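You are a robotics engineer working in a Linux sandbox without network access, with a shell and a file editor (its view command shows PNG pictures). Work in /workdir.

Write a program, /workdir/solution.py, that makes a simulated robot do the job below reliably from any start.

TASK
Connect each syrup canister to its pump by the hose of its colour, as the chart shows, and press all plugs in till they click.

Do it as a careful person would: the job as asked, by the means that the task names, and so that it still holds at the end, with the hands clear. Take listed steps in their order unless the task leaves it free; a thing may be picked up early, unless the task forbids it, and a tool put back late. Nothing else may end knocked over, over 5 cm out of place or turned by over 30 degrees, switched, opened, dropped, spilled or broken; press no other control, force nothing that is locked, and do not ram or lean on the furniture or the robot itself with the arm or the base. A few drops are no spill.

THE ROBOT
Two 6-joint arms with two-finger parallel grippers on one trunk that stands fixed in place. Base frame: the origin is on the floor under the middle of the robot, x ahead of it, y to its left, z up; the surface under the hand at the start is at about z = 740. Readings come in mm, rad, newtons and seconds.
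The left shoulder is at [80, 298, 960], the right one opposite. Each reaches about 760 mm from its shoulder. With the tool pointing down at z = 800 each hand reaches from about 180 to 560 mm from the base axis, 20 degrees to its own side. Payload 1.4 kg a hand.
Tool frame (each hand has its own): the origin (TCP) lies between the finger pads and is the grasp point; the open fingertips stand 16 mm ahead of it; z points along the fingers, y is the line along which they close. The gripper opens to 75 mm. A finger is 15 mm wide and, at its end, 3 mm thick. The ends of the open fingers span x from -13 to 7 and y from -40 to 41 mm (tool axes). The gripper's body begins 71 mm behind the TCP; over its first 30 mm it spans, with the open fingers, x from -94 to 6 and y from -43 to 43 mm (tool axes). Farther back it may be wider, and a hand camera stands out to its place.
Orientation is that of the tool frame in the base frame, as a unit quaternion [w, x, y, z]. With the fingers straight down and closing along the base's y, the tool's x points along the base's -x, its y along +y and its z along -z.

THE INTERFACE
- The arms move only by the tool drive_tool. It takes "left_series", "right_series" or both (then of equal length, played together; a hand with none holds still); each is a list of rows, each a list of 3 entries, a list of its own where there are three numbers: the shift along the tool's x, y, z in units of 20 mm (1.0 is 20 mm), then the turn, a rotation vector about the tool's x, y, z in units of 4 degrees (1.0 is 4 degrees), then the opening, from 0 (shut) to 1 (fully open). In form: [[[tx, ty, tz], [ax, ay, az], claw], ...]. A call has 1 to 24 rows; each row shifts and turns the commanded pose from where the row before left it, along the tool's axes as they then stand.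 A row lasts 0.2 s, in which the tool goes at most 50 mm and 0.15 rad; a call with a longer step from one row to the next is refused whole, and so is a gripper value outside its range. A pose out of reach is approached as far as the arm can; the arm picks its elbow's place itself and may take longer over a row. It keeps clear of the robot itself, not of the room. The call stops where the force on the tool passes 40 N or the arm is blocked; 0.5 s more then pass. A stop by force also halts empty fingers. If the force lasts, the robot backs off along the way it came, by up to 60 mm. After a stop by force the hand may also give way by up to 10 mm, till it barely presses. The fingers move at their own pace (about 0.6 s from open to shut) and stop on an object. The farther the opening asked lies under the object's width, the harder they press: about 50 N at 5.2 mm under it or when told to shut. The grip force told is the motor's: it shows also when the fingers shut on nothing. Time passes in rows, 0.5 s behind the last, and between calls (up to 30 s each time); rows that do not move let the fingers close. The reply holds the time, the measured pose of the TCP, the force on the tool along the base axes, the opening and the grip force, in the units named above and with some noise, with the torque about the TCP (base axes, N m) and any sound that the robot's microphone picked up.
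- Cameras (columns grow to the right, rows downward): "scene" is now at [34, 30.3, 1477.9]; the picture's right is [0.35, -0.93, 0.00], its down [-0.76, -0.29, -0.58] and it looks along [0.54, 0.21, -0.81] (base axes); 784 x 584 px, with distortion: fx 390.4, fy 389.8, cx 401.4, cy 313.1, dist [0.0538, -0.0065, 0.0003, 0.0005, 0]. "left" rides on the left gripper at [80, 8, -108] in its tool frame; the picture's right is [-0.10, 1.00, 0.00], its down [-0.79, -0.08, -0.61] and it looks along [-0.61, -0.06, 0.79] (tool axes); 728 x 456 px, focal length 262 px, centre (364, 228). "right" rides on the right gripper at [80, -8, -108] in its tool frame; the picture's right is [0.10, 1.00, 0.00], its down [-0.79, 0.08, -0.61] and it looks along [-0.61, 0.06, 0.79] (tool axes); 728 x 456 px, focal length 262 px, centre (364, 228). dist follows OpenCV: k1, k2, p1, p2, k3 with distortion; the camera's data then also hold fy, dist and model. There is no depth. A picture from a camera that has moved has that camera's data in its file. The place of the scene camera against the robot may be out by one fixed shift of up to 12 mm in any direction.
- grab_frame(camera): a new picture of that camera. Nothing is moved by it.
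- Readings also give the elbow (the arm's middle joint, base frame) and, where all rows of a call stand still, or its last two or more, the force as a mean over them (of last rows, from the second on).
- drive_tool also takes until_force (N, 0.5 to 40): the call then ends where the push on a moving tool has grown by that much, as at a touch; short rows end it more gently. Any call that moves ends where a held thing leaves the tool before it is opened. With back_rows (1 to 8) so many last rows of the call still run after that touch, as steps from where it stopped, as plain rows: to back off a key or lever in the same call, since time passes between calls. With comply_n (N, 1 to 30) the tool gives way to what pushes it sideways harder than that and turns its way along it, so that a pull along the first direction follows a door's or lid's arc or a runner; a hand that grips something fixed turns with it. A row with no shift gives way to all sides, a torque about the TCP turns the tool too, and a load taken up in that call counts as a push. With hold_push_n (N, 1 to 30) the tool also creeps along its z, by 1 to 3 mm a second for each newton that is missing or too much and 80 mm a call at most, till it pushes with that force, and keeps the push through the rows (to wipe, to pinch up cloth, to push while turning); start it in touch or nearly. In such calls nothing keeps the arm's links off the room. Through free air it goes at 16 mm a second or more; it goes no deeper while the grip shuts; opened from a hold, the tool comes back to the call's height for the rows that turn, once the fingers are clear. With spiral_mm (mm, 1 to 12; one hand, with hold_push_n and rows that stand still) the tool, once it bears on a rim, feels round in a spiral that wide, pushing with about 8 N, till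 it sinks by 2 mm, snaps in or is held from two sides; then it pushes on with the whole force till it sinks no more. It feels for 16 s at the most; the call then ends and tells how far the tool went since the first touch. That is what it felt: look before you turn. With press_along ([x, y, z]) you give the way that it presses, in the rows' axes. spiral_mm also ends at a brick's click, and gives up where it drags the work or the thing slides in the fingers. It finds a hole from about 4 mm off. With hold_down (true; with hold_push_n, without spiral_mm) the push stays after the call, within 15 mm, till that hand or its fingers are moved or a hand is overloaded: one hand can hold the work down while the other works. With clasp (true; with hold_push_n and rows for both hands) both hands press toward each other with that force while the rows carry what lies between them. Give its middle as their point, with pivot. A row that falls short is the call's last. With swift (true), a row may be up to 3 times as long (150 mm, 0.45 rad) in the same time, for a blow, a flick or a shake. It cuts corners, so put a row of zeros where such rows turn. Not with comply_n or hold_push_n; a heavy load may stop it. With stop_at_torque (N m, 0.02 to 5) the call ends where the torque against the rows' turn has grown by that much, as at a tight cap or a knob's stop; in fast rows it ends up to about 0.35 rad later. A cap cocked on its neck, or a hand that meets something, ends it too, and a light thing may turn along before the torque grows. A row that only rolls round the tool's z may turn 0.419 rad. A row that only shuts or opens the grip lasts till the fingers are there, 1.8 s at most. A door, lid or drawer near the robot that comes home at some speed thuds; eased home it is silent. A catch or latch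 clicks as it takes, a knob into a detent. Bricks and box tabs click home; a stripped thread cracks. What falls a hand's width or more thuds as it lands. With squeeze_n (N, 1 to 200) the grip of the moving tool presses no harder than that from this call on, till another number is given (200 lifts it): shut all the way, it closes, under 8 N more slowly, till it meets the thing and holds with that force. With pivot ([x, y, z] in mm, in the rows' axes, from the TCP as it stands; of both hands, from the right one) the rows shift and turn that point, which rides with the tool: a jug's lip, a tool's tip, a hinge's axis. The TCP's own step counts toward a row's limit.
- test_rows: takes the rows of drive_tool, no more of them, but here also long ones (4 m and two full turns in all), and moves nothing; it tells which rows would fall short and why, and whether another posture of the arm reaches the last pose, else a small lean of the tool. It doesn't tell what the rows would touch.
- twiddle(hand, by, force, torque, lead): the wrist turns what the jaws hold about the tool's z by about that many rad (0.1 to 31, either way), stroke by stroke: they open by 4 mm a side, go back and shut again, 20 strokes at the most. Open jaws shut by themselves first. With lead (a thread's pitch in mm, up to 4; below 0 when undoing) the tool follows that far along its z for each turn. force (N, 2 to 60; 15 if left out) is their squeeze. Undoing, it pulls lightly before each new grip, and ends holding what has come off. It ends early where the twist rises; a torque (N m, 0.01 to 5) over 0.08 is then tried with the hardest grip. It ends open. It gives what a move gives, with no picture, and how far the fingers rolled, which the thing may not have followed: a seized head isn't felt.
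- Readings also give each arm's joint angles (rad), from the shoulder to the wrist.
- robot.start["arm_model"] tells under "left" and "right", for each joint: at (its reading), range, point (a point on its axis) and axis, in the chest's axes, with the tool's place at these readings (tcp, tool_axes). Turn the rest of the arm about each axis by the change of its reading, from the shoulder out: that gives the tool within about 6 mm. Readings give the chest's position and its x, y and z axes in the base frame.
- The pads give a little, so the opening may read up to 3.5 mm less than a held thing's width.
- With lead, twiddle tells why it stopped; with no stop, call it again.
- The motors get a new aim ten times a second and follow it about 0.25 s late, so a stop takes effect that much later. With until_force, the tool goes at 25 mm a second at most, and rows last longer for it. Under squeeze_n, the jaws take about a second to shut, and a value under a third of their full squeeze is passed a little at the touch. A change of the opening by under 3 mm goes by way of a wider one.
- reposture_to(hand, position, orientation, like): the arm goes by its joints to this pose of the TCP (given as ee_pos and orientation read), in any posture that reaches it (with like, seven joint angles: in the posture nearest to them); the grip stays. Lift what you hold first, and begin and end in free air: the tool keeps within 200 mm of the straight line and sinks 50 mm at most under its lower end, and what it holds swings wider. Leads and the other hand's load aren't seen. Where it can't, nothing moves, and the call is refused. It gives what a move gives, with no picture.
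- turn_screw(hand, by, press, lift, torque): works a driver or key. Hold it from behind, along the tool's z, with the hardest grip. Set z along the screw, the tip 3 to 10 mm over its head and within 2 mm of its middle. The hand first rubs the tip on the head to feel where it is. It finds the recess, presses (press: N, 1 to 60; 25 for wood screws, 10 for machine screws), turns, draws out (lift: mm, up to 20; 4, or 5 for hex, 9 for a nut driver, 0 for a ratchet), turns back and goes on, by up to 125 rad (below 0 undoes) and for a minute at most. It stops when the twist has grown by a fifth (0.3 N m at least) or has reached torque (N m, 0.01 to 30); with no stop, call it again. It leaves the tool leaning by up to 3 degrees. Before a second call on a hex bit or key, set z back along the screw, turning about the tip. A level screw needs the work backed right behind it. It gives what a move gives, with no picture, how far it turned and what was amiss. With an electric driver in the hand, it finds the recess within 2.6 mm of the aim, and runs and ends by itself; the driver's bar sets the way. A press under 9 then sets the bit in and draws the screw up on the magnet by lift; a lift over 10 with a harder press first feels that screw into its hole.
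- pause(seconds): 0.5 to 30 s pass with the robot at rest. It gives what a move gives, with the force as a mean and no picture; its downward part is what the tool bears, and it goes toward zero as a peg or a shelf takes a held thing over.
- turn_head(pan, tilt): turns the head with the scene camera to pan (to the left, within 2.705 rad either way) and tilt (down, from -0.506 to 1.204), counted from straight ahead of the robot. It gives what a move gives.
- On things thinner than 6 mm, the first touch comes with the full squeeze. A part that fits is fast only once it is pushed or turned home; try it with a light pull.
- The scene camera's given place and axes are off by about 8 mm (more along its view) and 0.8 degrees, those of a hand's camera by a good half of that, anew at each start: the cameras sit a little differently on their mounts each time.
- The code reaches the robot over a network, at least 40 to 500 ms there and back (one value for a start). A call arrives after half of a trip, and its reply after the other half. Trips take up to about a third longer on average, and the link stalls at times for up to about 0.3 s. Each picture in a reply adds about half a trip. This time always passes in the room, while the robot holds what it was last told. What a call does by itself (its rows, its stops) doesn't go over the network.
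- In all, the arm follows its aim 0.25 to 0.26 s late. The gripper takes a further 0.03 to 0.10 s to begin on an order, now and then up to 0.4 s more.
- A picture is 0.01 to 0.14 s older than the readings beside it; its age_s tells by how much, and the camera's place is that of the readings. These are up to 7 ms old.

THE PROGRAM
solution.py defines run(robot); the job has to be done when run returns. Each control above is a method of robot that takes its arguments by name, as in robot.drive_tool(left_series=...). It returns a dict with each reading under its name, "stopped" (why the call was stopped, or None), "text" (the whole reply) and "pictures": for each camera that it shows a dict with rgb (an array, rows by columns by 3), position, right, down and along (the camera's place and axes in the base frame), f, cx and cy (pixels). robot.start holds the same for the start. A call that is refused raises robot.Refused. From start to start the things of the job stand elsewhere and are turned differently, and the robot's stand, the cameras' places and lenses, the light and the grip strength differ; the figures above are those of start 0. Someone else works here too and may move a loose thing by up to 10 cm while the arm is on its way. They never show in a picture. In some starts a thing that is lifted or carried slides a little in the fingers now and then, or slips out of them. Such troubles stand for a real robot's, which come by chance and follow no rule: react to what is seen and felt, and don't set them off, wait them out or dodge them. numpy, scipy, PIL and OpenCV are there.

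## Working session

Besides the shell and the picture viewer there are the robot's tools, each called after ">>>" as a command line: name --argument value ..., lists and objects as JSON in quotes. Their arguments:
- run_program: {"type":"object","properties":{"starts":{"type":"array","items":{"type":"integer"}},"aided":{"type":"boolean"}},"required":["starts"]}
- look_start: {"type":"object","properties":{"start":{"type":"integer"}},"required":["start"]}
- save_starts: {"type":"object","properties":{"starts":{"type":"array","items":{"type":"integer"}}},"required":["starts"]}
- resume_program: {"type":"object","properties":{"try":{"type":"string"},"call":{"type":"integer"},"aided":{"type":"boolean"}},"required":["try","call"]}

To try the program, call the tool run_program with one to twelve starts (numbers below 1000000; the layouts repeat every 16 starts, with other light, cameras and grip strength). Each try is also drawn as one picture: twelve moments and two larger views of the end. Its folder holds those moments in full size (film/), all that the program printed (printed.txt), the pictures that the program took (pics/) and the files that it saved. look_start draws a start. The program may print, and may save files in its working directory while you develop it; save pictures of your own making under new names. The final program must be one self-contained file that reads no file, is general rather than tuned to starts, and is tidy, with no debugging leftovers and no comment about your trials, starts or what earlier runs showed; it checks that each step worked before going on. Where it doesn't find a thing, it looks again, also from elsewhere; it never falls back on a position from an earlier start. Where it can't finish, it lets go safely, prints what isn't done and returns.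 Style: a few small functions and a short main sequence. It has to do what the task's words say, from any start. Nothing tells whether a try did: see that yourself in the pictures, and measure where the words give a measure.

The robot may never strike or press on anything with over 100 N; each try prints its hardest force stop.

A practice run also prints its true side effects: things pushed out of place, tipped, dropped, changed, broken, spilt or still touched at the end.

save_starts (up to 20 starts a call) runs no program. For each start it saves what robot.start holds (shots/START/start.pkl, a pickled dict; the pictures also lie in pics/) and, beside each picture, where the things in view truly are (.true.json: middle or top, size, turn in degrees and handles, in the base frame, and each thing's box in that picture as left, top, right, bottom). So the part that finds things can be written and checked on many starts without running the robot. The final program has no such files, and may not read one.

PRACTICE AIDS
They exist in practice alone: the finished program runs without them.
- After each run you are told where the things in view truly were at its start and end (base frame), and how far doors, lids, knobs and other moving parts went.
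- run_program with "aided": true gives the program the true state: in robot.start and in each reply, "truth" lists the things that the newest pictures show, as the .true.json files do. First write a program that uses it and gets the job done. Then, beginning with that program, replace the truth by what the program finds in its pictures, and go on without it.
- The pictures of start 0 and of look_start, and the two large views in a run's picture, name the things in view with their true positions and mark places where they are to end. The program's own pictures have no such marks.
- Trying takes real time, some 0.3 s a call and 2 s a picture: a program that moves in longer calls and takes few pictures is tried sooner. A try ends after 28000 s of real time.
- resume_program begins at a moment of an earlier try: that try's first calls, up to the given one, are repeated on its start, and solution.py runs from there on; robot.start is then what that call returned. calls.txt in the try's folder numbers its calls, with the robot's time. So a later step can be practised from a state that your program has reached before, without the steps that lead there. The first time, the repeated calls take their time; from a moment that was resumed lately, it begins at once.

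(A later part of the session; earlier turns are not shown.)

```bash
cd /workdir; cat dev/s4_planning.py; cat dev/s5_arm.py
```

```text
from s3_vision import *

# ---------------------------------------------------------------- planning

# The robot's own plate and the feet of its arms, as boxes in the base frame.
ROBOT = np.array([[[-250, -445, 790], [169, 445, 848]],
                  [[0, 248, 848], [122, 352, 1005]], [[0, -352, 848], [122, -248, 1005]]])
FINGER = np.array([[4, 2, 14, 2], [-7, 2, 14, 2], [0, 6, -14, 6], [-33, 6, -17, 6],
                   [-3, 10, -42, 9], [-59, 10, -48, 9], [-6, 12, -66, 12], [-85, 12, -79, 12]], float)
HAND = np.array([[-8, 30, -85, 14], [-8, -30, -85, 14], [-80, 30, -85, 14], [-80, -30, -85, 14],
                 [-44, 0, -115, 42], [-44, 0, -166, 40], [40, 0, -104, 15], [80, 0, -108, 22]], float)
FINGER_CORNERS = np.array([[6, 0, 16], [-9, 0, 16]])
HELD_OPENING, FULL_DEPTH, HOVER = 12.0, 5.7, 45.0

# Angles between the fingers and the pin, each with what speaks against it.
INSERTING_ANGLES = [(np.radians(a), c) for a, c in ((55, 0), (60, 0.5), (50, 0.5), (65, 2), (44, 1.5))]
MOVING_ANGLES = [(np.radians(a), c) for a, c in ((90, 0), (75, 0), (105, 0), (60, 0.3), (120, 0.5),
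                                                  (-90, 0), (-75, 0), (-105, 0), (-60, 0.5), (-120, 0.5))]
TWISTS = sorted(((skew / 18) ** 2 + abs(roll) / 80, np.radians(skew), np.radians(roll))
                for skew in (0, 10, -10, 20, -20, 30, -30) for roll in (0, 13, -13, 25, -25, 50, -50, 80, -80, 115, -115, 150, -150))

Hold = namedtuple("Hold", "cost place held q opening")
Plan = namedtuple("Plan", "cost side plug angle grasp goal seats")
NO_HOLD, NO_PLAN = Hold(np.inf, *[None] * 4), Plan(np.inf, *[None] * 6)


def cheapest(options, default=None):
    return min((o for o in options if o and o[0] < np.inf), key=lambda o: o[0], default=default)


def plug_in_hand(angle, depth=FULL_DEPTH):
    """A held plug's frame in the tool's: z runs along the pin, and x across it to the fingertips, depth beyond."""
    pin = np.array([np.sin(angle), 0, np.cos(angle)])
    deep = np.sign(angle) * np.array([-pin[2], 0, pin[0]])
    return frame(pin, deep, pin * ((FINGER_CORNERS @ pin).max() - 3.2) + deep * ((FINGER_CORNERS @ deep).max() - depth))


def box_gaps(points, boxes):
    beyond = np.maximum(boxes[:, 0] - points[:, None], points[:, None] - boxes[:, 1])
    return np.linalg.norm(np.maximum(beyond, 0), axis=2).min(1)


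class Room:
    """What stands and lies round the arms."""

    def __init__(self, calibration):
        self.calibration, self.linkage = calibration, calibration.linkage
        self.outline, self.chart, self.bars = None, CANISTERS, None
        self.hoses, self.seated, self.loose_ends, self.unsure = {}, {}, {}, set()
        self.shunned, self.corrections = {side: [] for side in SIDES}, {colour: [] for colour in HUES}

    def map_out(self, scene):
        """Notes the table's edges and the chart's place; gives the chart's rows."""
        doser = self.calibration.doser
        self.outline, rows = find_table(scene, doser), chart_rows(scene, doser)
        self.chart, self.bars = chart_box(rows, doser, (-250, -250), (170, 72), 10), chart_box(rows, doser, (-73, -165), (73, 13), 10)
        return rows

    def sort_colours(self, shot):
        sort_colours(shot, self.calibration.doser, self.outline, self.bars)
        return shot

    def socket(self, number):
        return apply(self.calibration.doser, MARKS[number])

    def sockets_of(self, colour):
        return [number for number, own in self.seated.items() if own == colour]

    def arches(self):
        """Points along the hoses that rise from sockets, to their other socket or to their loose end."""
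        points = [[0, 0, -1e4]]
        for colour in HUES:
            ends = [self.socket(number) + 30 * UP for number in self.sockets_of(colour)]
            ends += [self.loose_ends[colour]] if len(ends) == 1 and colour in self.loose_ends else []
            for t in np.linspace(0, np.pi, 12) if len(ends) == 2 else []:
                rise = max(135 - 0.35 * np.linalg.norm(ends[0] - ends[1]), 40)
                points.append((ends[0] + ends[1]) / 2 + (ends[0] - ends[1]) / 2 * np.cos(t) + UP * rise * np.sin(t))
        return np.array(points)

    def balls(self, side, q, opening):
        """Balls that fill the fingers, the hand and the forearm; the first four are the fingertips."""
        T, P, _ = self.linkage[side].chain(q)
        finger = FINGER + [0, opening / 2, 0, 0]
        hand = np.vstack([np.stack([finger, finger * [1, -1, 1, 1]], 1).reshape(-1, 4), HAND])
        wrist = apply(T, self.linkage[side].wrist)
        motor = wrist + 1.65 * (P[4] - wrist)
        rest = [motor, motor + 0.55 * (P[3] - wrist), P[3], (P[3] + P[2]) / 2]
        return np.vstack([apply(T, hand[:, :3]), *rest]), np.r_[hand[:, 3], 42, 42, 42, 38], P

    def refuses(self, side, q, opening, give=0.0):
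        """Whether the robot would not go to the aim that brings about a posture, for it goes by its readings."""
        aim = q - self.calibration.joint_error(side, q) + give
        centres, radii, _ = self.balls(side, aim, opening)
        return self.linkage[side].margin(aim) < 0 or (box_gaps(centres, ROBOT) - radii).min() < 4

    def strain(self, side, q, opening, wish=15.0, arches=None):
        """0 for a posture with room to spare, more for a tight one, and infinite for one that cannot be."""
        margin = self.linkage[side].margin(q)
        if margin < 0.04:
            return np.inf
        centres, radii, P = self.balls(side, q, opening)
        plugs = [MARKS[number] + [[-7, -7, 0], [7, 7, 32]] for number in self.seated]
        own = box_gaps(centres, ROBOT)
        gaps = np.minimum(own, box_gaps(apply(invert(self.calibration.doser), centres),
                                        np.array([HOUSING, CANISTERS, RACK, self.chart] + plugs)))
        gaps[:-2] = np.minimum(gaps[:-2], distances(centres[:-2], np.linspace(P[1], P[2], 6)).min(1) - 42)
        gaps, heights = gaps - radii, centres[:, 2] - radii - self.calibration.table
        if gaps[4:].min() < 2 or gaps.min() < -1 or heights.min() < -3.5:
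            return np.inf
        if (margin < 0.12 or (own - radii).min() < 45) and self.refuses(side, q, opening):
            return np.inf
        cost = 2 * max(0, 1 - margin / 0.3) ** 2 + (np.maximum(0, 1 - np.minimum(gaps, heights)[4:] / wish) ** 2).sum()
        cost += 3 * sum(abs(q - other).max() < 0.2 for other in self.shunned[side])
        if arches is not None:
            cost += 0.3 * np.clip(1 - (distances(centres, arches).min(1) - radii) / 30, 0, 2).sum()
        return cost

    def clutter(self, plug, colour):
        """How much other hoses and the table's edge speak against gripping a plug where it lies."""
        others = np.vstack([np.full((1, 3), 1e4)] + [p for c, p in self.hoses.items() if c != colour])
        along, _, aside = apply(invert(frame(np.cross(plug.pin, UP), plug.pin, plug.centre)), others).T
        nearest = np.hypot(np.maximum(abs(along + 8) - 16, 0), aside).min()
        return 8 * np.clip(1.5 - nearest / 16, 0, 1) + max(0, 2 - room_on_table(self.outline, plug.centre) / 25) ** 2

    def bend(self, plug, colour):
        """Whether a hose that lies free curves to the left (1) or to the right (-1) as seen from before its plug."""
        points = apply(invert(lying(plug)), self.hoses[colour])
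        return -1 if points[np.linalg.norm(points, axis=1) < 130, 1].sum() > 0 else 1

    def peril(self, point):
        """How much speaks against a hose's end at a point: the table's edge, and the robot's plate that hides it."""
        return max(0, 3 - room_on_table(self.outline, point) / 20) ** 2 + max(0, ROBOT[0, 1, 0] + 45 - point[0]) / 8

    def sweep(self, side, a, keys, b):
        """Postures that lead from a through the keys to b, with the TCP going straight from each to the next."""
        linkage, path = self.linkage[side], [a]
        keys = [linkage.key(a), *keys, linkage.key(b)]
        for u, v in zip(keys, keys[1:]):
            for key in np.linspace(u, v, int(max(np.linalg.norm((v - u)[:3]) / 35, abs(v - u)[3:].max() / 0.25)) + 2)[1:]:
                path.append(linkage.reach(path[-1], key))
                if path[-1] is None:
                    return None
        return path + [b]

    def rated(self, side, path, opening, cost=0.0):
        """A path with its cost."""
        if path is None:
            return None
        arches = self.arches()
        for q in path[1:-1]:
            cost += 0.15 + self.strain(side, q, opening, 45, arches) / 3
            if cost == np.inf:
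                return None
        return cost, path

    def route(self, side, a, b, opening):
        """A free way for the empty hand: direct, or up, round the arm's foot and down."""
        linkage = self.linkage[side]
        keys = np.linspace(linkage.key(a), linkage.key(b), 5)
        x, y = (keys[[0, -1], :2] - linkage.base[:2]).T
        bearings, radii = np.linspace(*np.arctan2(y, x), 5), np.linspace(*np.hypot(x, y), 5)
        paths = [list(np.linspace(a, b, int(abs(a - b).max() / 0.12) + 2))]
        for height, limits in itertools.product((130, 220, 310), ((0, 1e3), (340, 480))):
            out = np.r_[radii[0], np.clip(radii[1:-1], *limits), radii[-1]]
            round_ = linkage.base[:2] + (out * [np.cos(bearings), np.sin(bearings)]).T
            paths.append(self.sweep(side, a, np.c_[round_, np.maximum(keys[:, 2], self.calibration.table + height), keys[:, 3:]], b))
        best = cheapest(self.rated(side, path, opening) for path in paths)


def hold(room, side, held, place, opening, cost=0.0, arches=None):
    """How the hand would hold a plug at a place; it must also be able to hover over it."""
    tool, linkage = place @ invert(held), room.linkage[side]
    q = linkage.solve(tool)
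    cost += room.strain(side, q, opening, arches=arches)
    if cost < np.inf:
        cost += room.strain(side, linkage.solve(shifted(tool, HOVER * UP)), opening + 12) / 2
    return Hold(cost, place, held, q, opening)


def hover_tool(hold_):
    return shifted(hold_.place @ invert(hold_.held), HOVER * UP)


def lying(plug, skew=0.0, roll=0.0):
    """The frame in which to grip a plug from above. Skew fingers squeeze it forward, so they take it farther ahead."""
    pin = turn(skew * UP) @ plug.pin
    return frame(pin, -UP, plug.centre + 6 * (pin - plug.pin) + 5 * abs(skew) * pin) @ pose(turn(roll * UP), np.zeros(3))


def plan_grasp(room, side, plug, angle):
    """The best way to take a plug. A hand that leans aside reaches less deep, for one finger meets the table first.
    Over a plug that stands, it opens wide to pass the hose."""
    on_top = box_gaps(apply(invert(room.calibration.doser), [plug.centre - 20 * UP]), HOUSING[None])[0] == 0
    best, height = NO_HOLD, max(plug.centre[2] - room.calibration.table - on_top * (DOSER_HEIGHT + 2.5), 4 if on_top else 6.5)
    for cost, skew, roll in TWISTS:
        if cost >= best.cost:
            break
        place = lying(plug, skew, roll)
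        depth = min(FULL_DEPTH, (height - 9 * abs(place[2, 1])) / max(-place[2, 0], 0.1))
        if depth > 2.8 and place[2, 0] < 0.35:
            for opening, more in [(40, 0), (22, 0.8)] if plug.pin[2] < -0.4 else [(22, 0)]:
                best = cheapest([best, hold(room, side, plug_in_hand(angle, depth), place, opening + 22 * abs(skew),
                                            cost + more + 0.7 * (FULL_DEPTH - depth))], best)
    return best


def plan_seat(room, side, socket, angle):
    """The best way to hold a plug in a socket, and to press it."""
    arches, ahead, held, linkage = room.arches(), room.calibration.doser[:3, 0], plug_in_hand(angle), room.linkage[side]
    seats = [hold(room, side, held, frame(-UP, turn(bearing * UP) @ ahead, room.socket(socket) + GRIP_FRONT * UP),
                  26, bearing ** 2 / 2, arches) for bearing in np.radians(np.arange(-105, 106, 15))]
    for seat in sorted((s for s in seats if s.cost < np.inf), key=lambda s: s.cost):
        if not any(room.refuses(side, seat.q, HELD_OPENING, linkage.give(seat.q, held, force)) for force in (10, 22)):
            return seat
    return NO_HOLD


class Planner:
    """Plans how a plug of a colour gets into the first of its open sockets: straight away, or by way of a stage,
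    which is a better place on the table. The anchor is the socket in which the hose's other end sits."""

    def __init__(self, room, colour, sockets):
        self.room, self.colour, self.socket, self.doser = room, colour, sockets[0], room.calibration.doser
        self.anchor = next(map(room.socket, room.sockets_of(colour)), None)
        self.onward = Planner(room, colour, sockets[1:]) if sockets[1:] else None
        self.seat = functools.cache(lambda side, angle: plan_seat(room, side, self.socket, angle))

    def direct(self, plug, sides, angles=INSERTING_ANGLES):
        best = NO_PLAN
        for side, (angle, cost) in itertools.product(sides, angles):
            seat = self.seat(side, angle)
            if cost + seat.cost < best.cost:
                grasp = plan_grasp(self.room, side, plug, angle)
                plan = Plan(cost + seat.cost + grasp.cost, side, plug, angle, grasp, seat._replace(held=grasp.held), True)
                best = cheapest([best, plan], best)
        return best

    def ease(self, plug):
        """The cost of taking a plug from a place to the socket, with 12 mm to spare toward the doser."""
        angle = INSERTING_ANGLES[0][0]
        place = shifted(lying(plug), 12 * self.doser[:3, 0])
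        return min(hold(self.room, side, plug_in_hand(angle), place, 26, self.seat(side, angle).cost).cost for side in SIDES)

    def stages(self):
        """Places before the doser from which a plug is easily taken, best first."""
        stages, middle = [], 0 if self.anchor is None else apply(invert(self.doser), self.anchor)[1]
        for x, y, yaw in itertools.product((-110, -135, -160), np.arange(-330, 331, 30), np.radians(np.arange(90, 271, 22.5))):
            local = Plug(np.array([x, middle + y, 6.5 - DOSER_HEIGHT]), heading(yaw), 1)
            plug = Plug(apply(self.doser, local.centre), self.doser[:3, :3] @ local.pin, 1)
            if self.anchor is None:
                hose = local.centre - np.outer([90, 180, 270], local.pin)
                cost = 2 * (box_gaps(hose, np.array([HOUSING, CANISTERS])).min() < 30)
                cost += max(0, 2 - room_on_table(self.room.outline, apply(self.doser, hose[-1])) / 70) ** 2
            else:
                out = (plug.centre - self.anchor) * [1, 1, 0]
                cost = ((np.linalg.norm(out) - 185) / 25) ** 2 + 8 * (1 - unit(out) @ plug.pin)
            if cost < 4:
                stages.append((cost + self.ease(plug) + self.room.clutter(plug, self.colour) / 2, plug))
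        return sorted((s for s in stages if s[0] < np.inf), key=lambda s: s[0])

    def staging(self, side, plug, angle, grasp, cost=0.0, best=NO_PLAN):
        """The plan that lays a plug down at a stage, if it is better than the best so far."""
        for ease, stage in self.stages:
            if cost + grasp.cost + ease >= best.cost:
                break
            if np.linalg.norm(stage.centre - plug.centre) > 25 or stage.pin @ plug.pin < 0.9:
                goal = hold(self.room, side, grasp.held, lying(stage), 26)
                best = cheapest([best, Plan(cost + grasp.cost + ease + goal.cost, side, plug, angle, grasp, goal, False)], best)
        return best

    def best(self, plug, sides=SIDES):
        best = self.direct(plug, sides)
        for side, (angle, cost) in itertools.product(sides, MOVING_ANGLES + INSERTING_ANGLES[2::2]):
            if 5.5 + cost < best.cost:
                best = self.staging(side, plug, angle, plan_grasp(self.room, side, plug, angle), 5 + cost, best)
        return best

    def revised(self, plan, plug):
        """The plan for a plug that is now known better; it keeps its angle if that still does."""
        same = self.direct(plug, [plan.side], [a for a in INSERTING_ANGLES if plan.seats and a[0] == plan.angle])
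        return same if same.cost < plan.cost + 0.5 else self.best(plug, [plan.side])

    def pulling(self, socket):
        """The plan that takes a plug out of a socket and lays it down."""
        best, plug = NO_PLAN, Plug(self.room.socket(socket) + GRIP_FRONT * UP, -UP, 1)
        for side, (angle, cost) in itertools.product(SIDES, INSERTING_ANGLES):
            best = self.staging(side, plug, angle, plan_seat(self.room, side, socket, angle), cost, best)
        return best

    def landings(self, bend):
        """Where the loose end may come down when the first plug is seated, each with its cost: on the side to which
        the hose curves. Its spring then takes that end outward, till it stands on its pin."""
        room, socket, options = self.room, self.room.socket(self.socket) * [1, 1, 0] + (self.room.calibration.table + 15) * UP, []
        for x, y in ((-115, 190), (-130, 170), (-145, 150), (-160, 130), (-175, 110)):
            outs = [self.doser[:3, :3] @ heading(bend * (np.arctan2(y + 50, x + 35) + stray)) for stray in (-0.3, -0.1, 0.1)]
            costs = [min(self.onward.ease(Plug(socket + 262 * out, unit(out - UP), 1)), 8) + room.peril(socket + 262 * out) for out in outs]
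            options.append((np.mean(costs), socket + self.doser[:3, :3] @ [x, bend * y, 0], -bend * self.doser[:3, 1]))
        return options

    def outlook(self, plug):
        """The cost of the second end, if this plug is the first."""
        return min(cost for cost, _, _ in self.landings(self.room.bend(plug, self.colour))) if self.onward else 0

    def trails(self, plan, a, b, bend):
        """Ways that lift a loose hose clear of the table and lay it out behind the held plug."""
        linkage, table, place = self.room.linkage[plan.side], self.room.calibration.table, plan.goal.place
        start, end = linkage.key(a), linkage.key(b)
        x, y, _ = apply(invert(self.doser), start[:3])
        front, pin = apply(self.doser, [min(x, -150), y, 0]), (linkage.tool(a) @ plan.grasp.held)[:3, 2]
        landings = self.landings(bend) if plan.seats else [(c, apply(place, -s * UP), place[:3, 2]) for c, s in ((0, 230), (2, 160))]
        for (cost, spot, way), height, share in itertools.product(landings, (280, 240, 200), (1, 0.6)):
            keys = [linkage.key_for(frame(direction, -UP, np.r_[point[:2], table + height]) @ invert(plan.grasp.held))
                    for direction, point in ((pin + 0.8 * way, front), (share * way + (1 - share) * pin, spot + 100 * way))]
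            over = linkage.reach(b, keys[1])
            if over is not None:
                short = np.linalg.norm(linkage.key(over)[:3] - keys[1][:3])
                astray = 1 - unit((linkage.tool(over) @ plan.grasp.held)[:3, 2] * [1, 1, 0]) @ way
                over_hand = max(0, -unit(spot - place[:3, 3]) @ place[:3, 0] - 0.7)
                halfway = (keys[1] + end) / 2
                if plan.seats:
                    halfway[:2] += 0.2 * (keys[1] - end)[:2]
                halfway[2] = max(halfway[2] - 30, end[2] + 30)
                yield cost + (280 - height) / 20 + 3 * astray + short / 15 + 8 * over_hand, keys + [halfway]

    def swings(self, plan, a, b):
        """Ways that do not stretch a hose whose other end is connected."""
        start, end = (self.room.linkage[plan.side].key(q) for q in (a, b))
        for pull, height in itertools.product((0.15, 0.35, 0.5), (215, 235) if plan.seats else (80, 130, 180)):
            keys = np.array([start, end])
            keys[0, :2] += pull * (self.anchor - start[:3])[:2]
            keys[:, 2] = np.maximum(keys[:, 2], min(start[2] + 20, self.room.calibration.table + 215))
            keys[:, 2] = np.maximum(keys[:, 2], self.room.calibration.table + height)
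            yield max(0, distances(keys[:, :3], self.anchor[None] + 30 * UP).max() - 215) / 10, keys

    def carry(self, plan, a, bend):
        """The way of the held plug from the posture a to the hover over its goal."""
        b = self.room.linkage[plan.side].solve(hover_tool(plan.goal))
        best = np.inf, None, None
        for cost, keys in sorted(self.trails(plan, a, b, bend) if self.anchor is None else self.swings(plan, a, b), key=lambda o: o[0]):
            if 2 * cost + 5 < best[0]:
                rated = self.room.rated(plan.side, self.room.sweep(plan.side, a, keys, b), HELD_OPENING, 2 * cost)
                best = cheapest([best, rated and (*rated, keys)], best)
        log('landing', bend, best[1] and (best[2][1][:3] - plan.goal.place[:3, 3]).round(), round(best[0], 1))  #dev
        return best[1]
from s4_planning import *

# ---------------------------------------------------------------- moving an arm

class Arm:
    """One arm. Postures are true joint angles; aims and readings are those that its motors know."""

    def __init__(self, robot, side, room):
        self.robot, self.side, self.room = robot, side, room
        self.linkage, self.calibration = room.linkage[side], room.calibration
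        self.play, self.heard, self.claw = 0.0, "", 75.0
        self.note(robot.start)
        self.aim = self.reading

    def note(self, reply):
        self.reply, self.opening = reply, reply[self.side + "_opening"]
        R = Rotation.from_quat(np.roll(reply[self.side + "_orientation"], -1)).as_matrix()
        self.reading = self.linkage.solve(pose(R, reply[self.side + "_ee_pos"]))
        heard = "".join(line for line in reply["text"].splitlines() if line.startswith("heard"))
        self.heard += heard
        if "pop" in heard:
            self.room.unsure.update(list(self.room.seated)[-1:])

    def error(self, q):
        return self.calibration.joint_error(self.side, q, self.play)

    @property
    def q(self):
        return self.reading + self.error(self.reading)

    @property
    def tool(self):
        return self.linkage.tool(self.q)

    def solve(self, tool):
        q = self.linkage.solve(tool)
        if self.linkage.margin(q) < -0.05:
            raise Trouble(f"the {self.side} arm cannot reach that pose")
        return q

    def drive(self, aims, pace=40.0):
        """Leads the motors through aims, with rows of at most pace mm."""
        aims = np.array([self.aim, *aims])
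        steps = np.array([gap(self.linkage.tool(a), self.linkage.tool(b)) + (abs(a - b).max(),) for a, b in zip(aims, aims[1:])])
        effort = np.cumsum(np.r_[0, (steps / [pace, 0.125, 0.18]).max(1) + 1e-6])
        ticks = np.linspace(0, effort[-1], int(effort[-1]) + 2)
        aims = np.column_stack([np.interp(ticks, effort, column) for column in aims.T])
        for first in range(0, len(aims) - 1, 24):
            self.send(aims[first:first + 25])

    def send(self, aims):
        poses = [self.linkage.tool(q) for q in aims]
        moves = [invert(A) @ B for A, B in zip(poses, poses[1:])]
        rows = [[list(D[:3, 3] / 20), list(np.degrees(turn_vector(D[:3, :3])) / 4), self.claw / 75] for D in moves]
        try:
            self.note(self.robot.drive_tool(**{self.side + "_series": rows}))
        except self.robot.Refused as refusal:
            raise Trouble(f"a move of the {self.side} arm was refused: {refusal}")
        swing = [d for d in aims[-1, 0] - aims[:, 0] if abs(d) > 0.004]
        self.aim, self.play = aims[-1], -np.radians(0.1) * np.sign(swing[-1]) if swing else self.play
        amiss = [line for line in self.reply["text"].splitlines() if "out of reach" in line or "leant on" in line]
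        if self.reply["stopped"] or amiss:
            self.give_up(f"the {self.side} arm was stopped: {self.reply['stopped'] or amiss[0]}")

    def give_up(self, reason):
        """Makes the pose that the arm has got to its commanded one, shuns it from now on, and reports the trouble."""
        self.aim, reply = self.reading, self.reply
        self.room.shunned[self.side].append(self.q)
        try:
            self.note(self.robot.reposture_to(hand=self.side, position=reply[self.side + "_ee_pos"],
                                              orientation=reply[self.side + "_orientation"], like=reply[self.side + "_joint angles"]))
        except self.robot.Refused:
            pass
        raise Trouble(reason)

    def follow(self, path, pace=40.0):
        """Moves through postures in free air."""
        if path is None:
            raise Trouble(f"the {self.side} arm finds no free way")
        self.drive([q - self.error(q) for q in path], pace)
        miss, twist = gap(self.tool, self.linkage.tool(path[-1]))
        if miss > 22 or twist > 0.15:
            log('SHORT', self.reading, self.aim, self.reply[self.side + '_ft_force'], self.reply[self.side + '_joint angles'])  #dev
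            self.give_up(f"the {self.side} arm fell {miss:.0f} mm short")

    def travel(self, q, claw):
        self.claw = claw
        self.follow(self.room.route(self.side, self.q, q, min(claw, 50)))

    def shift(self, *steps, pace=15.0):
        """Moves the hand by one shift after the other, turning it only where the wrist's range demands that."""
        path, key = [self.q], self.linkage.key(self.q)
        for step in steps:
            for part in np.linspace(0, 1, int(np.linalg.norm(step) / 20) + 2)[1:]:
                q = self.linkage.reach(path[-1], key + np.r_[part * step, 0, 0, 0])
                path += [q] if self.linkage.margin(q) > 0 else []
            key[:3] += step
        self.follow(path, pace)

    def settle(self, q, point):
        """Works against the joints' friction till a point of the tool is where it would be in the posture q."""
        for _ in range(4):
            if np.linalg.norm(self.linkage.jacobian(q, point) @ (q - self.q)) > 0.9:
                self.drive([self.aim + np.clip(q - self.q, -0.03, 0.03)])

    def grip(self, claw):
        if claw != self.claw:
            self.claw = claw
            self.drive([self.aim])

    def look(self):
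        shot = Shot(self.side, self.robot.grab_frame(camera=self.side)["pictures"][self.side], self.play)
        self.calibration.place(shot)
        return shot

    def way_back(self, tool):
        """The shift that draws the hand back along its fingers, from under the hoses, as far as there is room."""
        shifts = [-length * tool[:3, 2] for length in (80, 50, 25)]
        return next((s for s in shifts if self.room.strain(self.side, self.linkage.solve(shifted(tool, s)), 26) < np.inf), 15 * UP)

    def back_off(self):
        self.grip(max(self.claw, 26))
        self.shift(self.way_back(self.tool), 35 * UP)

    def park(self):
        """Lets go, and takes the hand back, up and aside, out of the scene camera's view."""
        out = 1 if self.side == "left" else -1
        q = self.solve(frame(-UP, [0, -out, 0], [110, 560 * out, 1010]))
        for move in 4 * [self.back_off, lambda: self.travel(q, self.claw)]:
            try:
                if abs(q - self.q).max() > 0.1:
                    move()
            except Trouble as trouble:
                print(trouble)
```

```bash
cd /workdir; cat dev/s6_job.py; cat dev/dev_log.py
```

```text
from s5_arm import *

# ---------------------------------------------------------------- the steps of the job

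MOST_STEPS = 50


def calibration_views(arm):
    """Roomy postures in which the hand's camera sees the doser's marks, with what these would tell."""
    calibration, random, views = arm.calibration, np.random.default_rng(0), []
    lens = Shot(arm.side, arm.robot.start["pictures"][arm.side])
    for _ in range(4000):
        bearing, pitch, roll = random.uniform([-1.3, -1.1, -1.2], [1.3, 0.5, 1.2])
        R = turn(bearing * UP) @ turn([0, pitch, 0]) @ turn(roll * np.cos(pitch) ** 2 * UP) @ np.diag([-1, 1, -1])
        tool = pose(R, calibration.doser[:3, 3] + random.uniform([-170, -300, 50], [100, 300, 230]))
        q = arm.linkage.solve(tool)
        if arm.linkage.margin(q) < 0.15:
            continue
        T = tool @ calibration.mount[arm.side]
        marks = calibration.facing(T)
        pixels = lens.project(apply(calibration.doser, MARKS[marks]), T)
        across, down = abs(pixels[:, 0] - lens.centre[0]), pixels[:, 1] - lens.centre[1]
        marks = marks[lens.inside(pixels, 20) & ((down < -40) | (across > 210) | ((across < 50) & (down < 70)))]
        if len(marks) >= 6 and arm.room.strain(arm.side, q, 75, 50) == 0:
            J = lens.sensitivity(apply(calibration.doser, MARKS[marks]), T).reshape(-1, 6)
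            known = np.linalg.inv(calibration.SHAKE + np.linalg.inv(J.T @ J / calibration.PIXEL ** 2 + 1e-3 * np.eye(6)))
            G = calibration.camera(arm.side, T)[1]
            views.append((q, len(marks) >= 10 and {0, 5} <= set(marks % 6), G, known))
        if len(views) == 120:
            break
    return views


def calibrate(arm):
    """Looks at the doser from the postures that tell most about the arm's errors."""
    calibration, views, shots, learnt = arm.calibration, calibration_views(arm), [], 0

    def worth(view):
        q, whole, G, known = view
        gain = np.linalg.slogdet(np.eye(6) + known @ G @ calibration.covariance @ G.T)[1]
        return gain - 0.3 * abs(q - arm.q).max() + 100 * (whole and not learnt)

    while learnt < 7 and len(shots) < 14 and views:
        q = views.pop(int(np.argmax([worth(view) for view in views])))[0]
        try:
            arm.travel(q, 75)
        except Trouble as trouble:
            log('calibrate', trouble)  #dev
            continue
        shots.append(arm.look())
        learnt += calibration.learn(shots[-1])
        log('view', arm.side, q, len(shots[-1].marks))  #dev
    if learnt < 4:
        raise Trouble(f"the {arm.side} hand's camera does not find the doser")
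    calibration.learn_fingertips(arm.side, shots)


def viewpoints(arm, point, depths, turns=()):
    """Postures in which the hand's camera has a point in the clear part of its picture, each with the camera's pose."""
    mount, upright = arm.calibration.mount[arm.side], frame(-UP, arm.linkage.base - point, 0)
    turns = [*turns] + [upright @ pose(turn([0, pitch, 0]) @ turn(roll * UP), 0)
                        for pitch in (-0.4, 0, 0.4) for roll in (-1, -0.5, 0, 0.5, 1)]
    for T, aside, ahead, depth in itertools.product(turns, (-120, 0, 120), (-25, -60, -90), depths):
        tool = pose(T[:3, :3], point - T[:3, :3] @ apply(mount, [aside, ahead, depth]))
        q = arm.linkage.solve(tool)
        if arm.linkage.margin(q) > 0.1:
            yield q, tool @ mount


def best_view(arm, options, then=None):
    """The cheapest of these postures, with its strain, that a free way leads to, and from it on to another; or None."""
    arches, rated = arm.room.arches(), []
    for cost, q in sorted(options, key=lambda o: o[0]):
        if len(rated) < 8 or cost < rated[7][0]:
            rated = sorted(rated + [(cost + arm.room.strain(arm.side, q, 40, 35, arches), q)], key=lambda o: o[0])
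    for cost, q in rated[:8]:
        if cost < np.inf and arm.room.route(arm.side, arm.q, q, 40) and (then is None or arm.room.route(arm.side, q, then, 40)):
            return q
    return None


def look_at(arms, points, depths):
    """A picture in which the points show as large as can be, taken by the nearest hand that can do that."""
    for arm in sorted(arms, key=lambda a: np.linalg.norm(points.mean(0) - a.linkage.base)):
        options = []
        for q, T in viewpoints(arm, points.mean(0), depths):
            across, down, depth = apply(invert(T), points).T
            if (abs(across) < 1.1 * depth).all() and (abs(down / depth + 0.4) < 0.33).all():
                options.append((-900 * min((T[2, 3] - points[:, 2]) / np.linalg.norm(points - T[:3, 3], axis=1) / depth), q))
        q = best_view(arm, options)
        if q is not None:
            arm.travel(q, 40)
            shot = arm.look()
            arm.calibration.learn(shot)
            arm.park()
            return shot
    raise Trouble("no hand finds a place to look from")


def side_view(arm, plan):
    """A roomy posture from which the hand's camera sees the plug well aside of how it will see it from the hover."""
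    centre, pin, hover, options = plan.plug.centre, plan.plug.pin, hover_tool(plan.grasp), []
    usual = unit(np.cross(pin, (hover @ arm.calibration.mount[arm.side])[:3, 3] - centre))
    for q, T in viewpoints(arm, centre, (175, 230), [hover]):
        sight = T[:3, 3] - centre
        parallax = np.linalg.norm(np.cross(usual, unit(np.cross(pin, sight))))
        if parallax > 0.4 and abs(unit(sight) @ pin) < 0.75:
            line = apply(invert(arm.calibration.doser), np.linspace(T[:3, 3], centre, 30))
            hidden = box_gaps(line, np.array([HOUSING, CANISTERS])).min() < 6
            options.append((5 * hidden + np.linalg.norm(sight) / 80 - 2 * min(parallax, 0.65) + abs(q - plan.grasp.q).max() / 2, q))
    q = best_view(arm, options, arm.solve(hover))
    return arm.solve(hover) if q is None else q


def loose_plugs(room, shot, colour, near=None):
    return find_plugs(shot, colour, room.calibration.doser, room.sockets_of(colour), near)


def plug_near(room, shot, colour, expected):
    """The likeliest plug within 150 mm of a place, or None."""
    options = [(np.linalg.norm(p.centre - expected) - 150 * p.quality, p) for p in loose_plugs(room, shot, colour, expected)
               if np.linalg.norm(p.centre - expected) < 150]
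    return cheapest(options, (0, None))[1]


def fit_to_both(shots, colour, plugs, table):
    """The plug that fits two pictures best, given how it looks in each."""
    guesses = [p for p in plugs if p] + ([triangulate(shots, plugs)] if all(plugs) else [])
    fits = [fit_plug(shots, colour, guess, table) for guess in guesses if -10 < guess.centre[2] - table < 200]
    return max(fits, key=lambda p: p.quality, default=Plug(None, None, 0))


def examine(arm, planner, plan, scene):
    """Looks at the plug from aside and from above; gives the plan for it as it truly lies, with the hand over it."""
    room, colour, table, expected = arm.room, planner.colour, arm.calibration.table, plan.plug.centre
    arm.travel(side_view(arm, plan), plan.grasp.opening + 12)
    aside = room.sort_colours(arm.look())
    first = plug_near(room, aside, colour, expected)
    plug = fit_to_both([scene, aside], colour, [plan.plug, first], table)
    log('side view', first, plug, shot=aside, plug=plug)  #dev
    plug = plug if plug.quality > 0.6 else first
    for hovered in range(4):
        if plug is None or plug.quality < 0.45:
            room.corrections[colour].append((expected, None))
            raise Trouble(f"no {colour} plug lies where one was expected")
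        room.loose_ends[colour] = plug.centre
        plan = planner.revised(plan, plug)
        log('revised', plan)  #dev
        if plan.cost == np.inf:
            break
        miss, twist = gap(hover_tool(plan.grasp), arm.tool)
        if hovered and miss < 15 and twist < 0.3:
            return plan
        arm.travel(arm.solve(hover_tool(plan.grasp)), plan.grasp.opening + 12)
        above = room.sort_colours(arm.look())
        plug = fit_plug([aside, above], colour, plug, table)
        if plug.quality < 0.72:
            other = fit_to_both([aside, above], colour, [first, plug_near(room, above, colour, plan.plug.centre)], table)
            plug = max(plug, other, key=lambda p: p.quality)
        log('top view', plug, shot=above, plug=plug)  #dev
    room.corrections[colour].append((expected, plug))
    raise Trouble(f"the {arm.side} hand cannot take the {colour} plug as it lies")


def holds_plug(arm):
    return arm.claw == 0 and HELD_OPENING - 2 < arm.opening < HELD_OPENING + 2.5


def check_grip(arm):
    if not holds_plug(arm):
        raise Trouble(f"the {arm.side} hand does not hold a plug: its opening is {arm.opening:.1f} mm")


def pick_up(arm, grasp):
    """Takes a plug; gives its frame in the tool's, as the fingers have come to lie."""
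    tool, middle = grasp.place @ invert(grasp.held), grasp.held[:3, 3]
    near, low = (arm.solve(shifted(tool, height * UP)) for height in (9, -1.5))

    def too_high():
        return apply(arm.tool, middle)[2] - grasp.place[2, 3]

    arm.claw = grasp.opening
    arm.follow([arm.solve(shifted(tool, 30 * UP)), near], 15)
    arm.settle(near, middle)
    arm.drive([arm.aim + low - near], 6)
    for _ in range(3):
        if too_high() > 1.2:
            arm.drive([arm.aim + 0.8 * (low - arm.q)], 6)
    log('down', (arm.tool @ grasp.held)[:3, 3] - grasp.place[:3, 3])  #dev
    if too_high() > 4.5 + (grasp.opening - HELD_OPENING) / 2 * abs(grasp.place[2, 1]):
        arm.give_up("something lies in the way of the fingers")
    arm.grip(0)
    log('shut', arm.opening, (arm.tool @ grasp.held)[:3, 3] - grasp.place[:3, 3])  #dev
    check_grip(arm)
    held = shifted(grasp.held, (apply(invert(arm.tool), grasp.place[:3, 3]) - middle) * [1, 0, 1])
    arm.shift(HOVER * UP)
    check_grip(arm)
    return held


def grip_in_socket(arm, grasp):
    """Grips a plug that stands in a socket, coming from behind."""
    tool = grasp.place @ invert(grasp.held)
    arm.travel(arm.solve(shifted(tool, arm.way_back(tool) + 20 * UP)), 34)
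    arm.follow([arm.solve(shifted(tool, -20 * tool[:3, 2])), grasp.q], 10)
    arm.settle(grasp.q, grasp.held[:3, 3])
    arm.grip(0)
    log('gripped', arm.opening)  #dev
    check_grip(arm)


def draw_up(arm, held):
    """Pulls the held plug up from a socket, no harder than that takes."""
    tool, q = arm.tool, arm.q
    above = arm.solve(shifted(tool, 25 * UP))
    for force in (0, 6, 10, 14, 18):
        arm.drive([above - arm.error(above) - arm.linkage.give(q, held, force)], 12)
        log('pull', force, (arm.tool @ held)[2, 3] - (tool @ held)[2, 3], arm.opening, arm.reply[arm.side + '_ft_force'])  #dev
        check_grip(arm)
        if (arm.tool @ held)[2, 3] > (tool @ held)[2, 3] + 15:
            return arm.follow([arm.solve(shifted(tool, HOVER * UP))])
    arm.give_up("the plug does not come out of its socket")


def carry(arm, planner, plan, bend=0):
    arm.follow(planner.carry(plan, arm.q, bend), 28)
    check_grip(arm)


def lay_down(arm, planner, plan):
    if plan.cost == np.inf:
        raise Trouble("there is no place to lay the plug down")
    carry(arm, planner, plan)
    arm.follow([arm.solve(shifted(plan.goal.place @ invert(plan.goal.held), height * UP)) for height in (25, 1)], 12)
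    arm.grip(28)


class Insertion:
    """Feels for a socket with the pin of the held plug, and presses the plug home. Places are counted from the
    socket's rim: ahead of the hand, aside, and down."""

    SPOTS = np.mgrid[-9:13:0.5, -7:7.1:0.5].reshape(2, -1).T
    FUNNEL = 2.2

    def __init__(self, arm, colour, socket, plan):
        shot = arm.look()
        arm.calibration.learn(shot)
        farther = protrusion(shot, colour, shot.correction @ arm.tool @ plan.goal.held)
        self.arm, self.angle, self.give = arm, plan.angle, np.zeros(6)
        self.held = plan.goal.held @ pose(np.eye(3), farther * UP)
        self.place = invert(shot.correction) @ pose(plan.goal.place[:3, :3], arm.room.socket(socket) + GRIP_FRONT * UP)
        log('hover', shot.marks, self.place[:3, 3] - plan.goal.place[:3, 3], farther, shot=shot, held=self.held, tool=arm.tool)  #dev

    def posture(self, spot, depth):
        """The posture with the pin's tip at a place."""
        return self.arm.solve(self.place @ pose(np.eye(3), [*spot, depth - PIN_LENGTH]) @ invert(self.held))

    def where(self):
        """The place of the pin's tip; the links bend under the push."""
        bend = self.arm.calibration.x[Calibration.SAG[self.arm.side]] * STIFFNESS * self.give
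        tool = self.arm.linkage.tool(self.arm.q - bend)
        return apply(invert(self.place) @ tool @ self.held, PIN_LENGTH * UP)

    def press(self, spot, depths, force, lag=0.0):
        """Moves the pin through the depths, and leans on it at the last."""
        postures = [self.posture(spot, depth) for depth in depths]
        self.give = self.arm.linkage.give(postures[-1], self.held, force)
        aims = [q - self.arm.error(q) + lag for q in postures]
        self.arm.drive(aims[:-1] + [aims[-1] + self.give], 6 if len(depths) > 1 else 15)
        log('press', force, self.where(), self.arm.reply[self.arm.side + '_ft_force'], self.clicked)  #dev
        check_grip(self.arm)

    @property
    def clicked(self):
        return self.arm.heard.rfind("snap") > self.arm.heard.rfind("pop")

    def probe(self, spot):
        """Whether the pin goes in at a spot. It comes down slowly, so that the joints lag evenly."""
        arm, (*here, depth) = self.arm, self.where()
        self.give = np.zeros(6)
        arm.follow([self.posture(here, min(depth, -12)), self.posture(spot, -19)], 15)
        arm.follow([self.posture(spot, -7)], 5)
        log('probe', spot, self.where())  #dev
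        self.press(spot, (2, 9), 5, arm.aim - arm.reading)
        if 2.2 < self.where()[2] < 5.5 and not self.clicked:
            self.press(self.where()[:2], [12], 9)
        return self.clicked or self.where()[2] > 3.4

    def find(self):
        """Probes where the socket most likely is, given where the pin has met the rim so far."""
        chance = (1 + (((self.SPOTS - [1.5, 0]) / [3, 1.8]) ** 2).sum(1)) ** -1.6
        drift, self.arm.heard = np.zeros(2), ""
        for _ in range(16):
            spot = self.SPOTS[(np.exp(-(distances(self.SPOTS, self.SPOTS) / self.FUNNEL) ** 4) @ chance).argmax()]
            if self.probe(spot - drift):
                return
            met = self.where()[:2]
            drift = np.clip(drift + 0.6 * (met - spot), -3, 3)
            chance *= 1 - 0.85 * np.exp(-(np.linalg.norm(self.SPOTS - met, axis=1) / self.FUNNEL) ** 4)
        self.arm.give_up("the pin does not find the socket")

    def regrip(self):
        """Lets the plug stand in the socket, and grips it anew, upright and a little higher."""
        spot = np.maximum(self.where()[:2] / 2, [0.5, -np.inf])
        self.held = plug_in_hand(self.angle)
        self.arm.grip(24)
        self.arm.follow([self.posture(spot, -8), self.posture(spot, 6.5)], 8)
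        self.arm.settle(self.posture(spot, 6.5), self.held[:3, 3])
        self.arm.grip(0)
        log('regrip', self.where(), self.arm.opening)  #dev
        check_grip(self.arm)

    def press_home(self):
        """Presses harder and harder till the plug clicks. One that sticks is gripped anew."""
        for strongest in (19, 22, 22):
            spot = self.where()[:2]
            for force in (9, 11, 13, 16, 19, 22):
                if not self.clicked and force <= strongest:
                    self.press(spot, [PIN_LENGTH + 3], force)
            depth, self.give = self.where()[2], np.zeros(6)
            self.arm.drive([self.arm.reading], 25)
            if self.clicked or depth < 5:
                break
            self.regrip()
        if not self.clicked:
            self.arm.give_up("the plug does not click")


class Job:
    def __init__(self, robot):
        self.robot, self.calibration = robot, Calibration(robot.start)
        self.room = Room(self.calibration)
        self.arms = {side: Arm(robot, side, self.room) for side in SIDES}
        self.wanted, self.colour = {}, None
        self.failures, self.misses = dict.fromkeys(HUES, 0), dict.fromkeys(HUES, 0)

    def clear_hands(self):
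        for arm in self.arms.values():
            arm.park()

    def scene(self):
        """A scene picture with both hands out of the way."""
        self.clear_hands()
        shot = Shot("scene", self.robot.grab_frame(camera="scene")["pictures"]["scene"])
        self.calibration.place(shot)
        return shot

    def find_things(self):
        """Finds the doser, the chart and the table, and turns the head if they are not all in view."""
        pan, tilt = self.robot.start["head pan, tilt"]
        for more_pan, more_tilt in ((0, -0.15), (0.35, 0), (-0.35, 0), (0, 0.15), (0, 0)):
            try:
                shot = self.scene()
                self.calibration.begin(find_doser(shot))
                self.calibration.learn(shot)
                return self.room.map_out(shot)
            except Trouble as trouble:
                print(trouble)
                self.robot.turn_head(pan=pan + more_pan, tilt=min(tilt + more_tilt, 1.2))
        raise Trouble("the doser and its chart are not found")

    def calibrate_arms(self):
        for arm in self.arms.values():
            calibrate(arm)
            arm.park()

    def read_chart(self):
        """Pairs the chart's numbers with those at the pumps and its names with those on the lids, by their looks."""
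        digits, names = np.zeros((6, 6)), np.zeros((6, 6))
        for depths in ((115, 135, 160), (150, 175), (190,)):
            scene = self.scene()
            rows = self.room.map_out(scene)
            digits += compare_digits(scene, rows, self.calibration.doser)
            for lids in ([0, 1, 2], [3, 4, 5]):
                close_up = look_at(self.arms.values(), apply(self.calibration.doser, LID_NAMES[lids]), depths)
                names[:, lids] += compare_names(scene, rows, self.calibration.doser, close_up, lids)
            (pumps, lead), (canisters, other_lead) = pair_up(digits), pair_up(names)
            log('chart', list(rows), pumps, canisters, lead, other_lead, np.diag(names), cal=self.calibration.x.copy(), outline=self.room.outline)  #dev
            if min(lead, other_lead) > 0.08:
                self.wanted = {colour: (int(pump), 6 + int(canister)) for colour, pump, canister in zip(rows, pumps, canisters)}
                return
        raise Trouble("the chart cannot be read")

    def survey(self):
        """A scene picture, from which the places of the hoses are noted, and the sockets that have come empty."""
        room = self.room
        shot = room.sort_colours(self.scene())
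        spots = dark_spots(shot.rgb)
        for colour, cover in shot.colours.items():
            room.hoses[colour] = shot.on_plane(np.argwhere(cover > 0.5)[:, ::-1], self.calibration.table + 3)
        for socket, colour in list(room.seated.items()):
            if not stands_in(shot, colour, room.socket(socket), spots):
                print(f"a {colour} plug has come out of its socket")
                del room.seated[socket]
                room.unsure.clear()
        self.calibration.covered, room.loose_ends = list(room.seated), {}
        log('survey', room.seated, room.unsure, shot=shot)  #dev
        return shot

    def pictures(self, scene):
        """The scene picture, and then those that the hands take at both ends of the doser."""
        yield scene
        for y in (250, -250):
            try:
                yield self.room.sort_colours(look_at(self.arms.values(), apply(self.calibration.doser, [[-70, y, -DOSER_HEIGHT]]), [260]))
            except Trouble as trouble:
                print(trouble)
                self.clear_hands()

    def unfinished(self):
        return [c for c, sockets in self.wanted.items() if any(s not in self.room.seated or s in self.room.unsure for s in sockets)]

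    def planner(self, colour):
        return Planner(self.room, colour, [socket for socket in self.wanted[colour] if socket not in self.room.seated])

    def reluctance(self, colour, scene):
        """A hose that is begun comes first, then one that lies on top, and one that goes to a middle canister."""
        if self.room.sockets_of(colour):
            return 4 * self.failures[colour] - 30
        return 4 * self.failures[colour] + 5 * lies_under(scene, colour) + abs(self.wanted[colour][1] - 8.5)

    def choose(self, shot, queue):
        """The planner and the plan for the loose plug in a picture that is best taken next."""
        best = np.inf, None, NO_PLAN
        for reluctance, colour in queue:
            if reluctance + 1 < best[0] and len(self.room.sockets_of(colour)) < 2:
                planner, corrections = self.planner(colour), self.room.corrections[colour][::-1]
                for plug in loose_plugs(self.room, shot, colour):
                    plug = next((better for at, better in corrections if np.linalg.norm(at - plug.centre) < 15), plug)
                    if plug:
                        plan, doubt = planner.best(plug), 30 * max(0, 0.8 - plug.quality)
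                        cost = reluctance + plan.cost + doubt + self.room.clutter(plug, colour) + planner.outlook(plug)
                        log('candidate', colour, plug, plan, round(self.room.clutter(plug, colour), 1), round(planner.outlook(plug), 1))  #dev
                        best = cheapest([best, (cost, planner, plan)], best)
        return best[1:]

    def bring(self, planner, plan, shot):
        """Takes a loose plug to its socket and presses it in, or moves it to a stage."""
        arm, room, self.colour = self.arms[plan.side], self.room, planner.colour
        self.robot.colour = planner.colour  #dev
        log('CHOSEN', planner.colour, planner.socket, plan)  #dev
        bend, room.loose_ends = room.bend(plan.plug, self.colour), {self.colour: plan.plug.centre}
        plan = examine(arm, planner, plan, shot)
        room.loose_ends, room.corrections[self.colour] = {}, []
        plan = plan._replace(goal=plan.goal._replace(held=pick_up(arm, plan.grasp)))
        if not plan.seats:
            return lay_down(arm, planner, plan)
        try:
            carry(arm, planner, plan, bend)
            self.insert(arm, planner.socket, plan)
        except Trouble as trouble:
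            if not holds_plug(arm):
                raise
            print(trouble)
            self.put_away(arm, planner, plan, planner.socket)
            raise Trouble(f"the {self.colour} plug is laid down again")

    def insert(self, arm, socket, plan):
        """Finds the socket and presses the plug in; till it has clicked, it counts as unsure."""
        insertion = Insertion(arm, self.colour, socket, plan)
        insertion.find()
        self.room.seated[socket] = self.colour
        self.room.unsure.add(socket)
        insertion.press_home()
        self.room.unsure.discard(socket)
        self.misses[self.colour] = 0
        log('SEATED', self.colour, socket)  #dev

    def put_away(self, arm, planner, plan, socket):
        """Draws the held plug up from a socket and lays it down at a stage."""
        draw_up(arm, plan.grasp.held)
        self.room.seated.pop(socket, None)
        self.room.unsure.discard(socket)
        lay_down(arm, planner, planner.staging(arm.side, plan.plug, plan.angle, plan.grasp))

    def unplug(self, socket):
        """Takes a plug out again, to lay its hose out anew."""
        del self.room.seated[socket]
        planner = self.planner(self.colour)
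        plan = planner.pulling(socket)
        self.room.seated[socket] = self.colour
        log('UNPLUG', self.colour, socket, plan)  #dev
        if plan.cost == np.inf:
            raise Trouble(f"no hand can take the {self.colour} plug out")
        grip_in_socket(self.arms[plan.side], plan.grasp)
        self.put_away(self.arms[plan.side], planner, plan, socket)
        self.failures[self.colour] += 1

    def step(self, scene):
        """Brings on the hose that is next in turn. One whose second end cannot be had is begun anew."""
        queue = sorted((self.reluctance(colour, scene), colour) for colour in self.unfinished())
        self.colour = queue[0][1]
        self.robot.colour = self.colour  #dev
        plugged = self.room.sockets_of(self.colour)
        unsure = [socket for socket in plugged if socket in self.room.unsure]
        if not unsure and not (plugged and self.misses[self.colour] >= 3):
            for shot in self.pictures(scene):
                planner, plan = self.choose(shot, queue[:1] if plugged else queue)
                if planner:
                    return self.bring(planner, plan, shot)
        self.room.corrections[self.colour] = []
        if not plugged:
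            raise Trouble("no loose plug is seen within reach")
        self.unplug((unsure or plugged)[0])

    def connect_all(self):
        for _ in range(MOST_STEPS):
            scene = self.survey()
            if not self.unfinished():
                return
            try:
                self.step(scene)
            except Trouble as trouble:
                print(trouble)
                self.failures[self.colour] += 1
                self.misses[self.colour] += 1

    def report(self):
        missing = self.unfinished() if self.wanted else list(HUES)
        print("not connected: " + ", ".join(missing) if missing else "all six hoses are connected, and all plugs have clicked")


def run(robot):
    robot = Spy(robot)  #dev
    job = Job(robot)
    try:
        job.find_things()
        job.calibrate_arms()
        job.read_chart()
        job.connect_all()
    except Trouble as trouble:
        print(trouble)
    job.clear_hands()
    job.report()
import pickle, time
np.set_printoptions(precision=2, suppress=True, linewidth=220)
MOST_STEPS = 28
SPY, NOTES = [], []
def fmt(a):
    if isinstance(a, Plug): return 'Plug(%s yaw %.0f dip %.0f q %.2f)' % (a.centre.round(1), np.degrees(np.arctan2(a.pin[1], a.pin[0])), -np.degrees(np.arcsin(a.pin[2])), a.quality)
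    if isinstance(a, Plan):
        if a.goal is None: return 'None'
        d = a.goal.place[:3, 0 if a.seats else 2]
        return 'Plan(%s %s a%.0f cost %.1f g %.1f open %.0f roll %.0f s %.1f goal %s dir %.0f)' % ('direct' if a.seats else 'STAGE', a.side, np.degrees(a.angle), a.cost, a.grasp.cost, a.grasp.opening, np.degrees(np.arcsin(a.grasp.place[2, 1])), a.goal.cost, a.goal.place[:2, 3].round(), np.degrees(np.arctan2(d[1], d[0])))
    if isinstance(a, list): return '[' + ', '.join(map(fmt, a)) + ']'
    return str(a)
def log(*args, shot=None, **keep):
    spy = SPY[-1] if SPY else None
    print('%5.0f c%d p%d' % ((spy.clock, spy.calls, spy.pic) if spy else (0, 0, 0)), *map(fmt, args))
    if spy and (shot is not None or keep):
        if shot is not None: keep.update(T=shot.T, read=shot.read, camera=shot.camera, play=shot.play)
        if 'plug' in keep: keep['plug'] = tuple(keep['plug'])
        NOTES.append(dict(keep, tag=args[0], pic=spy.pic, colour=spy.colour, truth=spy.truth)); pickle.dump(NOTES, open('notes.pkl', 'wb'))
class Spy:
    def __init__(self, robot):
        self.robot, self.start, self.Refused = robot, robot.start, robot.Refused
        self.clock = self.calls = self.pic = 0; self.colour = ''; self.truth = None; SPY.append(self)
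    def __getattr__(self, name):
        def call(**kw):
            r = getattr(self.robot, name)(**kw); self.calls += 1; self.clock = r.get('clock', self.clock)
            odd = [l for l in r['text'].split('\n') if l and not l.startswith(('left_', 'right_', 'chest', 'head pan', 'clock', 'left joints', 'right joints'))]
            if name == 'grab_frame':
                self.pic = self.calls; self.truth = r.get('truth')
                t = [(t['centre'], t['yaw'], t['tilt']) for t in self.truth or [] if t['name'] == self.colour + ' hose plug']
                if t: print('          truth', kw['camera'], t)
                odd = [l for l in odd if 'heard' in l]
            if odd or r.get('stopped'): print('          !!', name, r.get('stopped'), odd)
            return r
        return call
```

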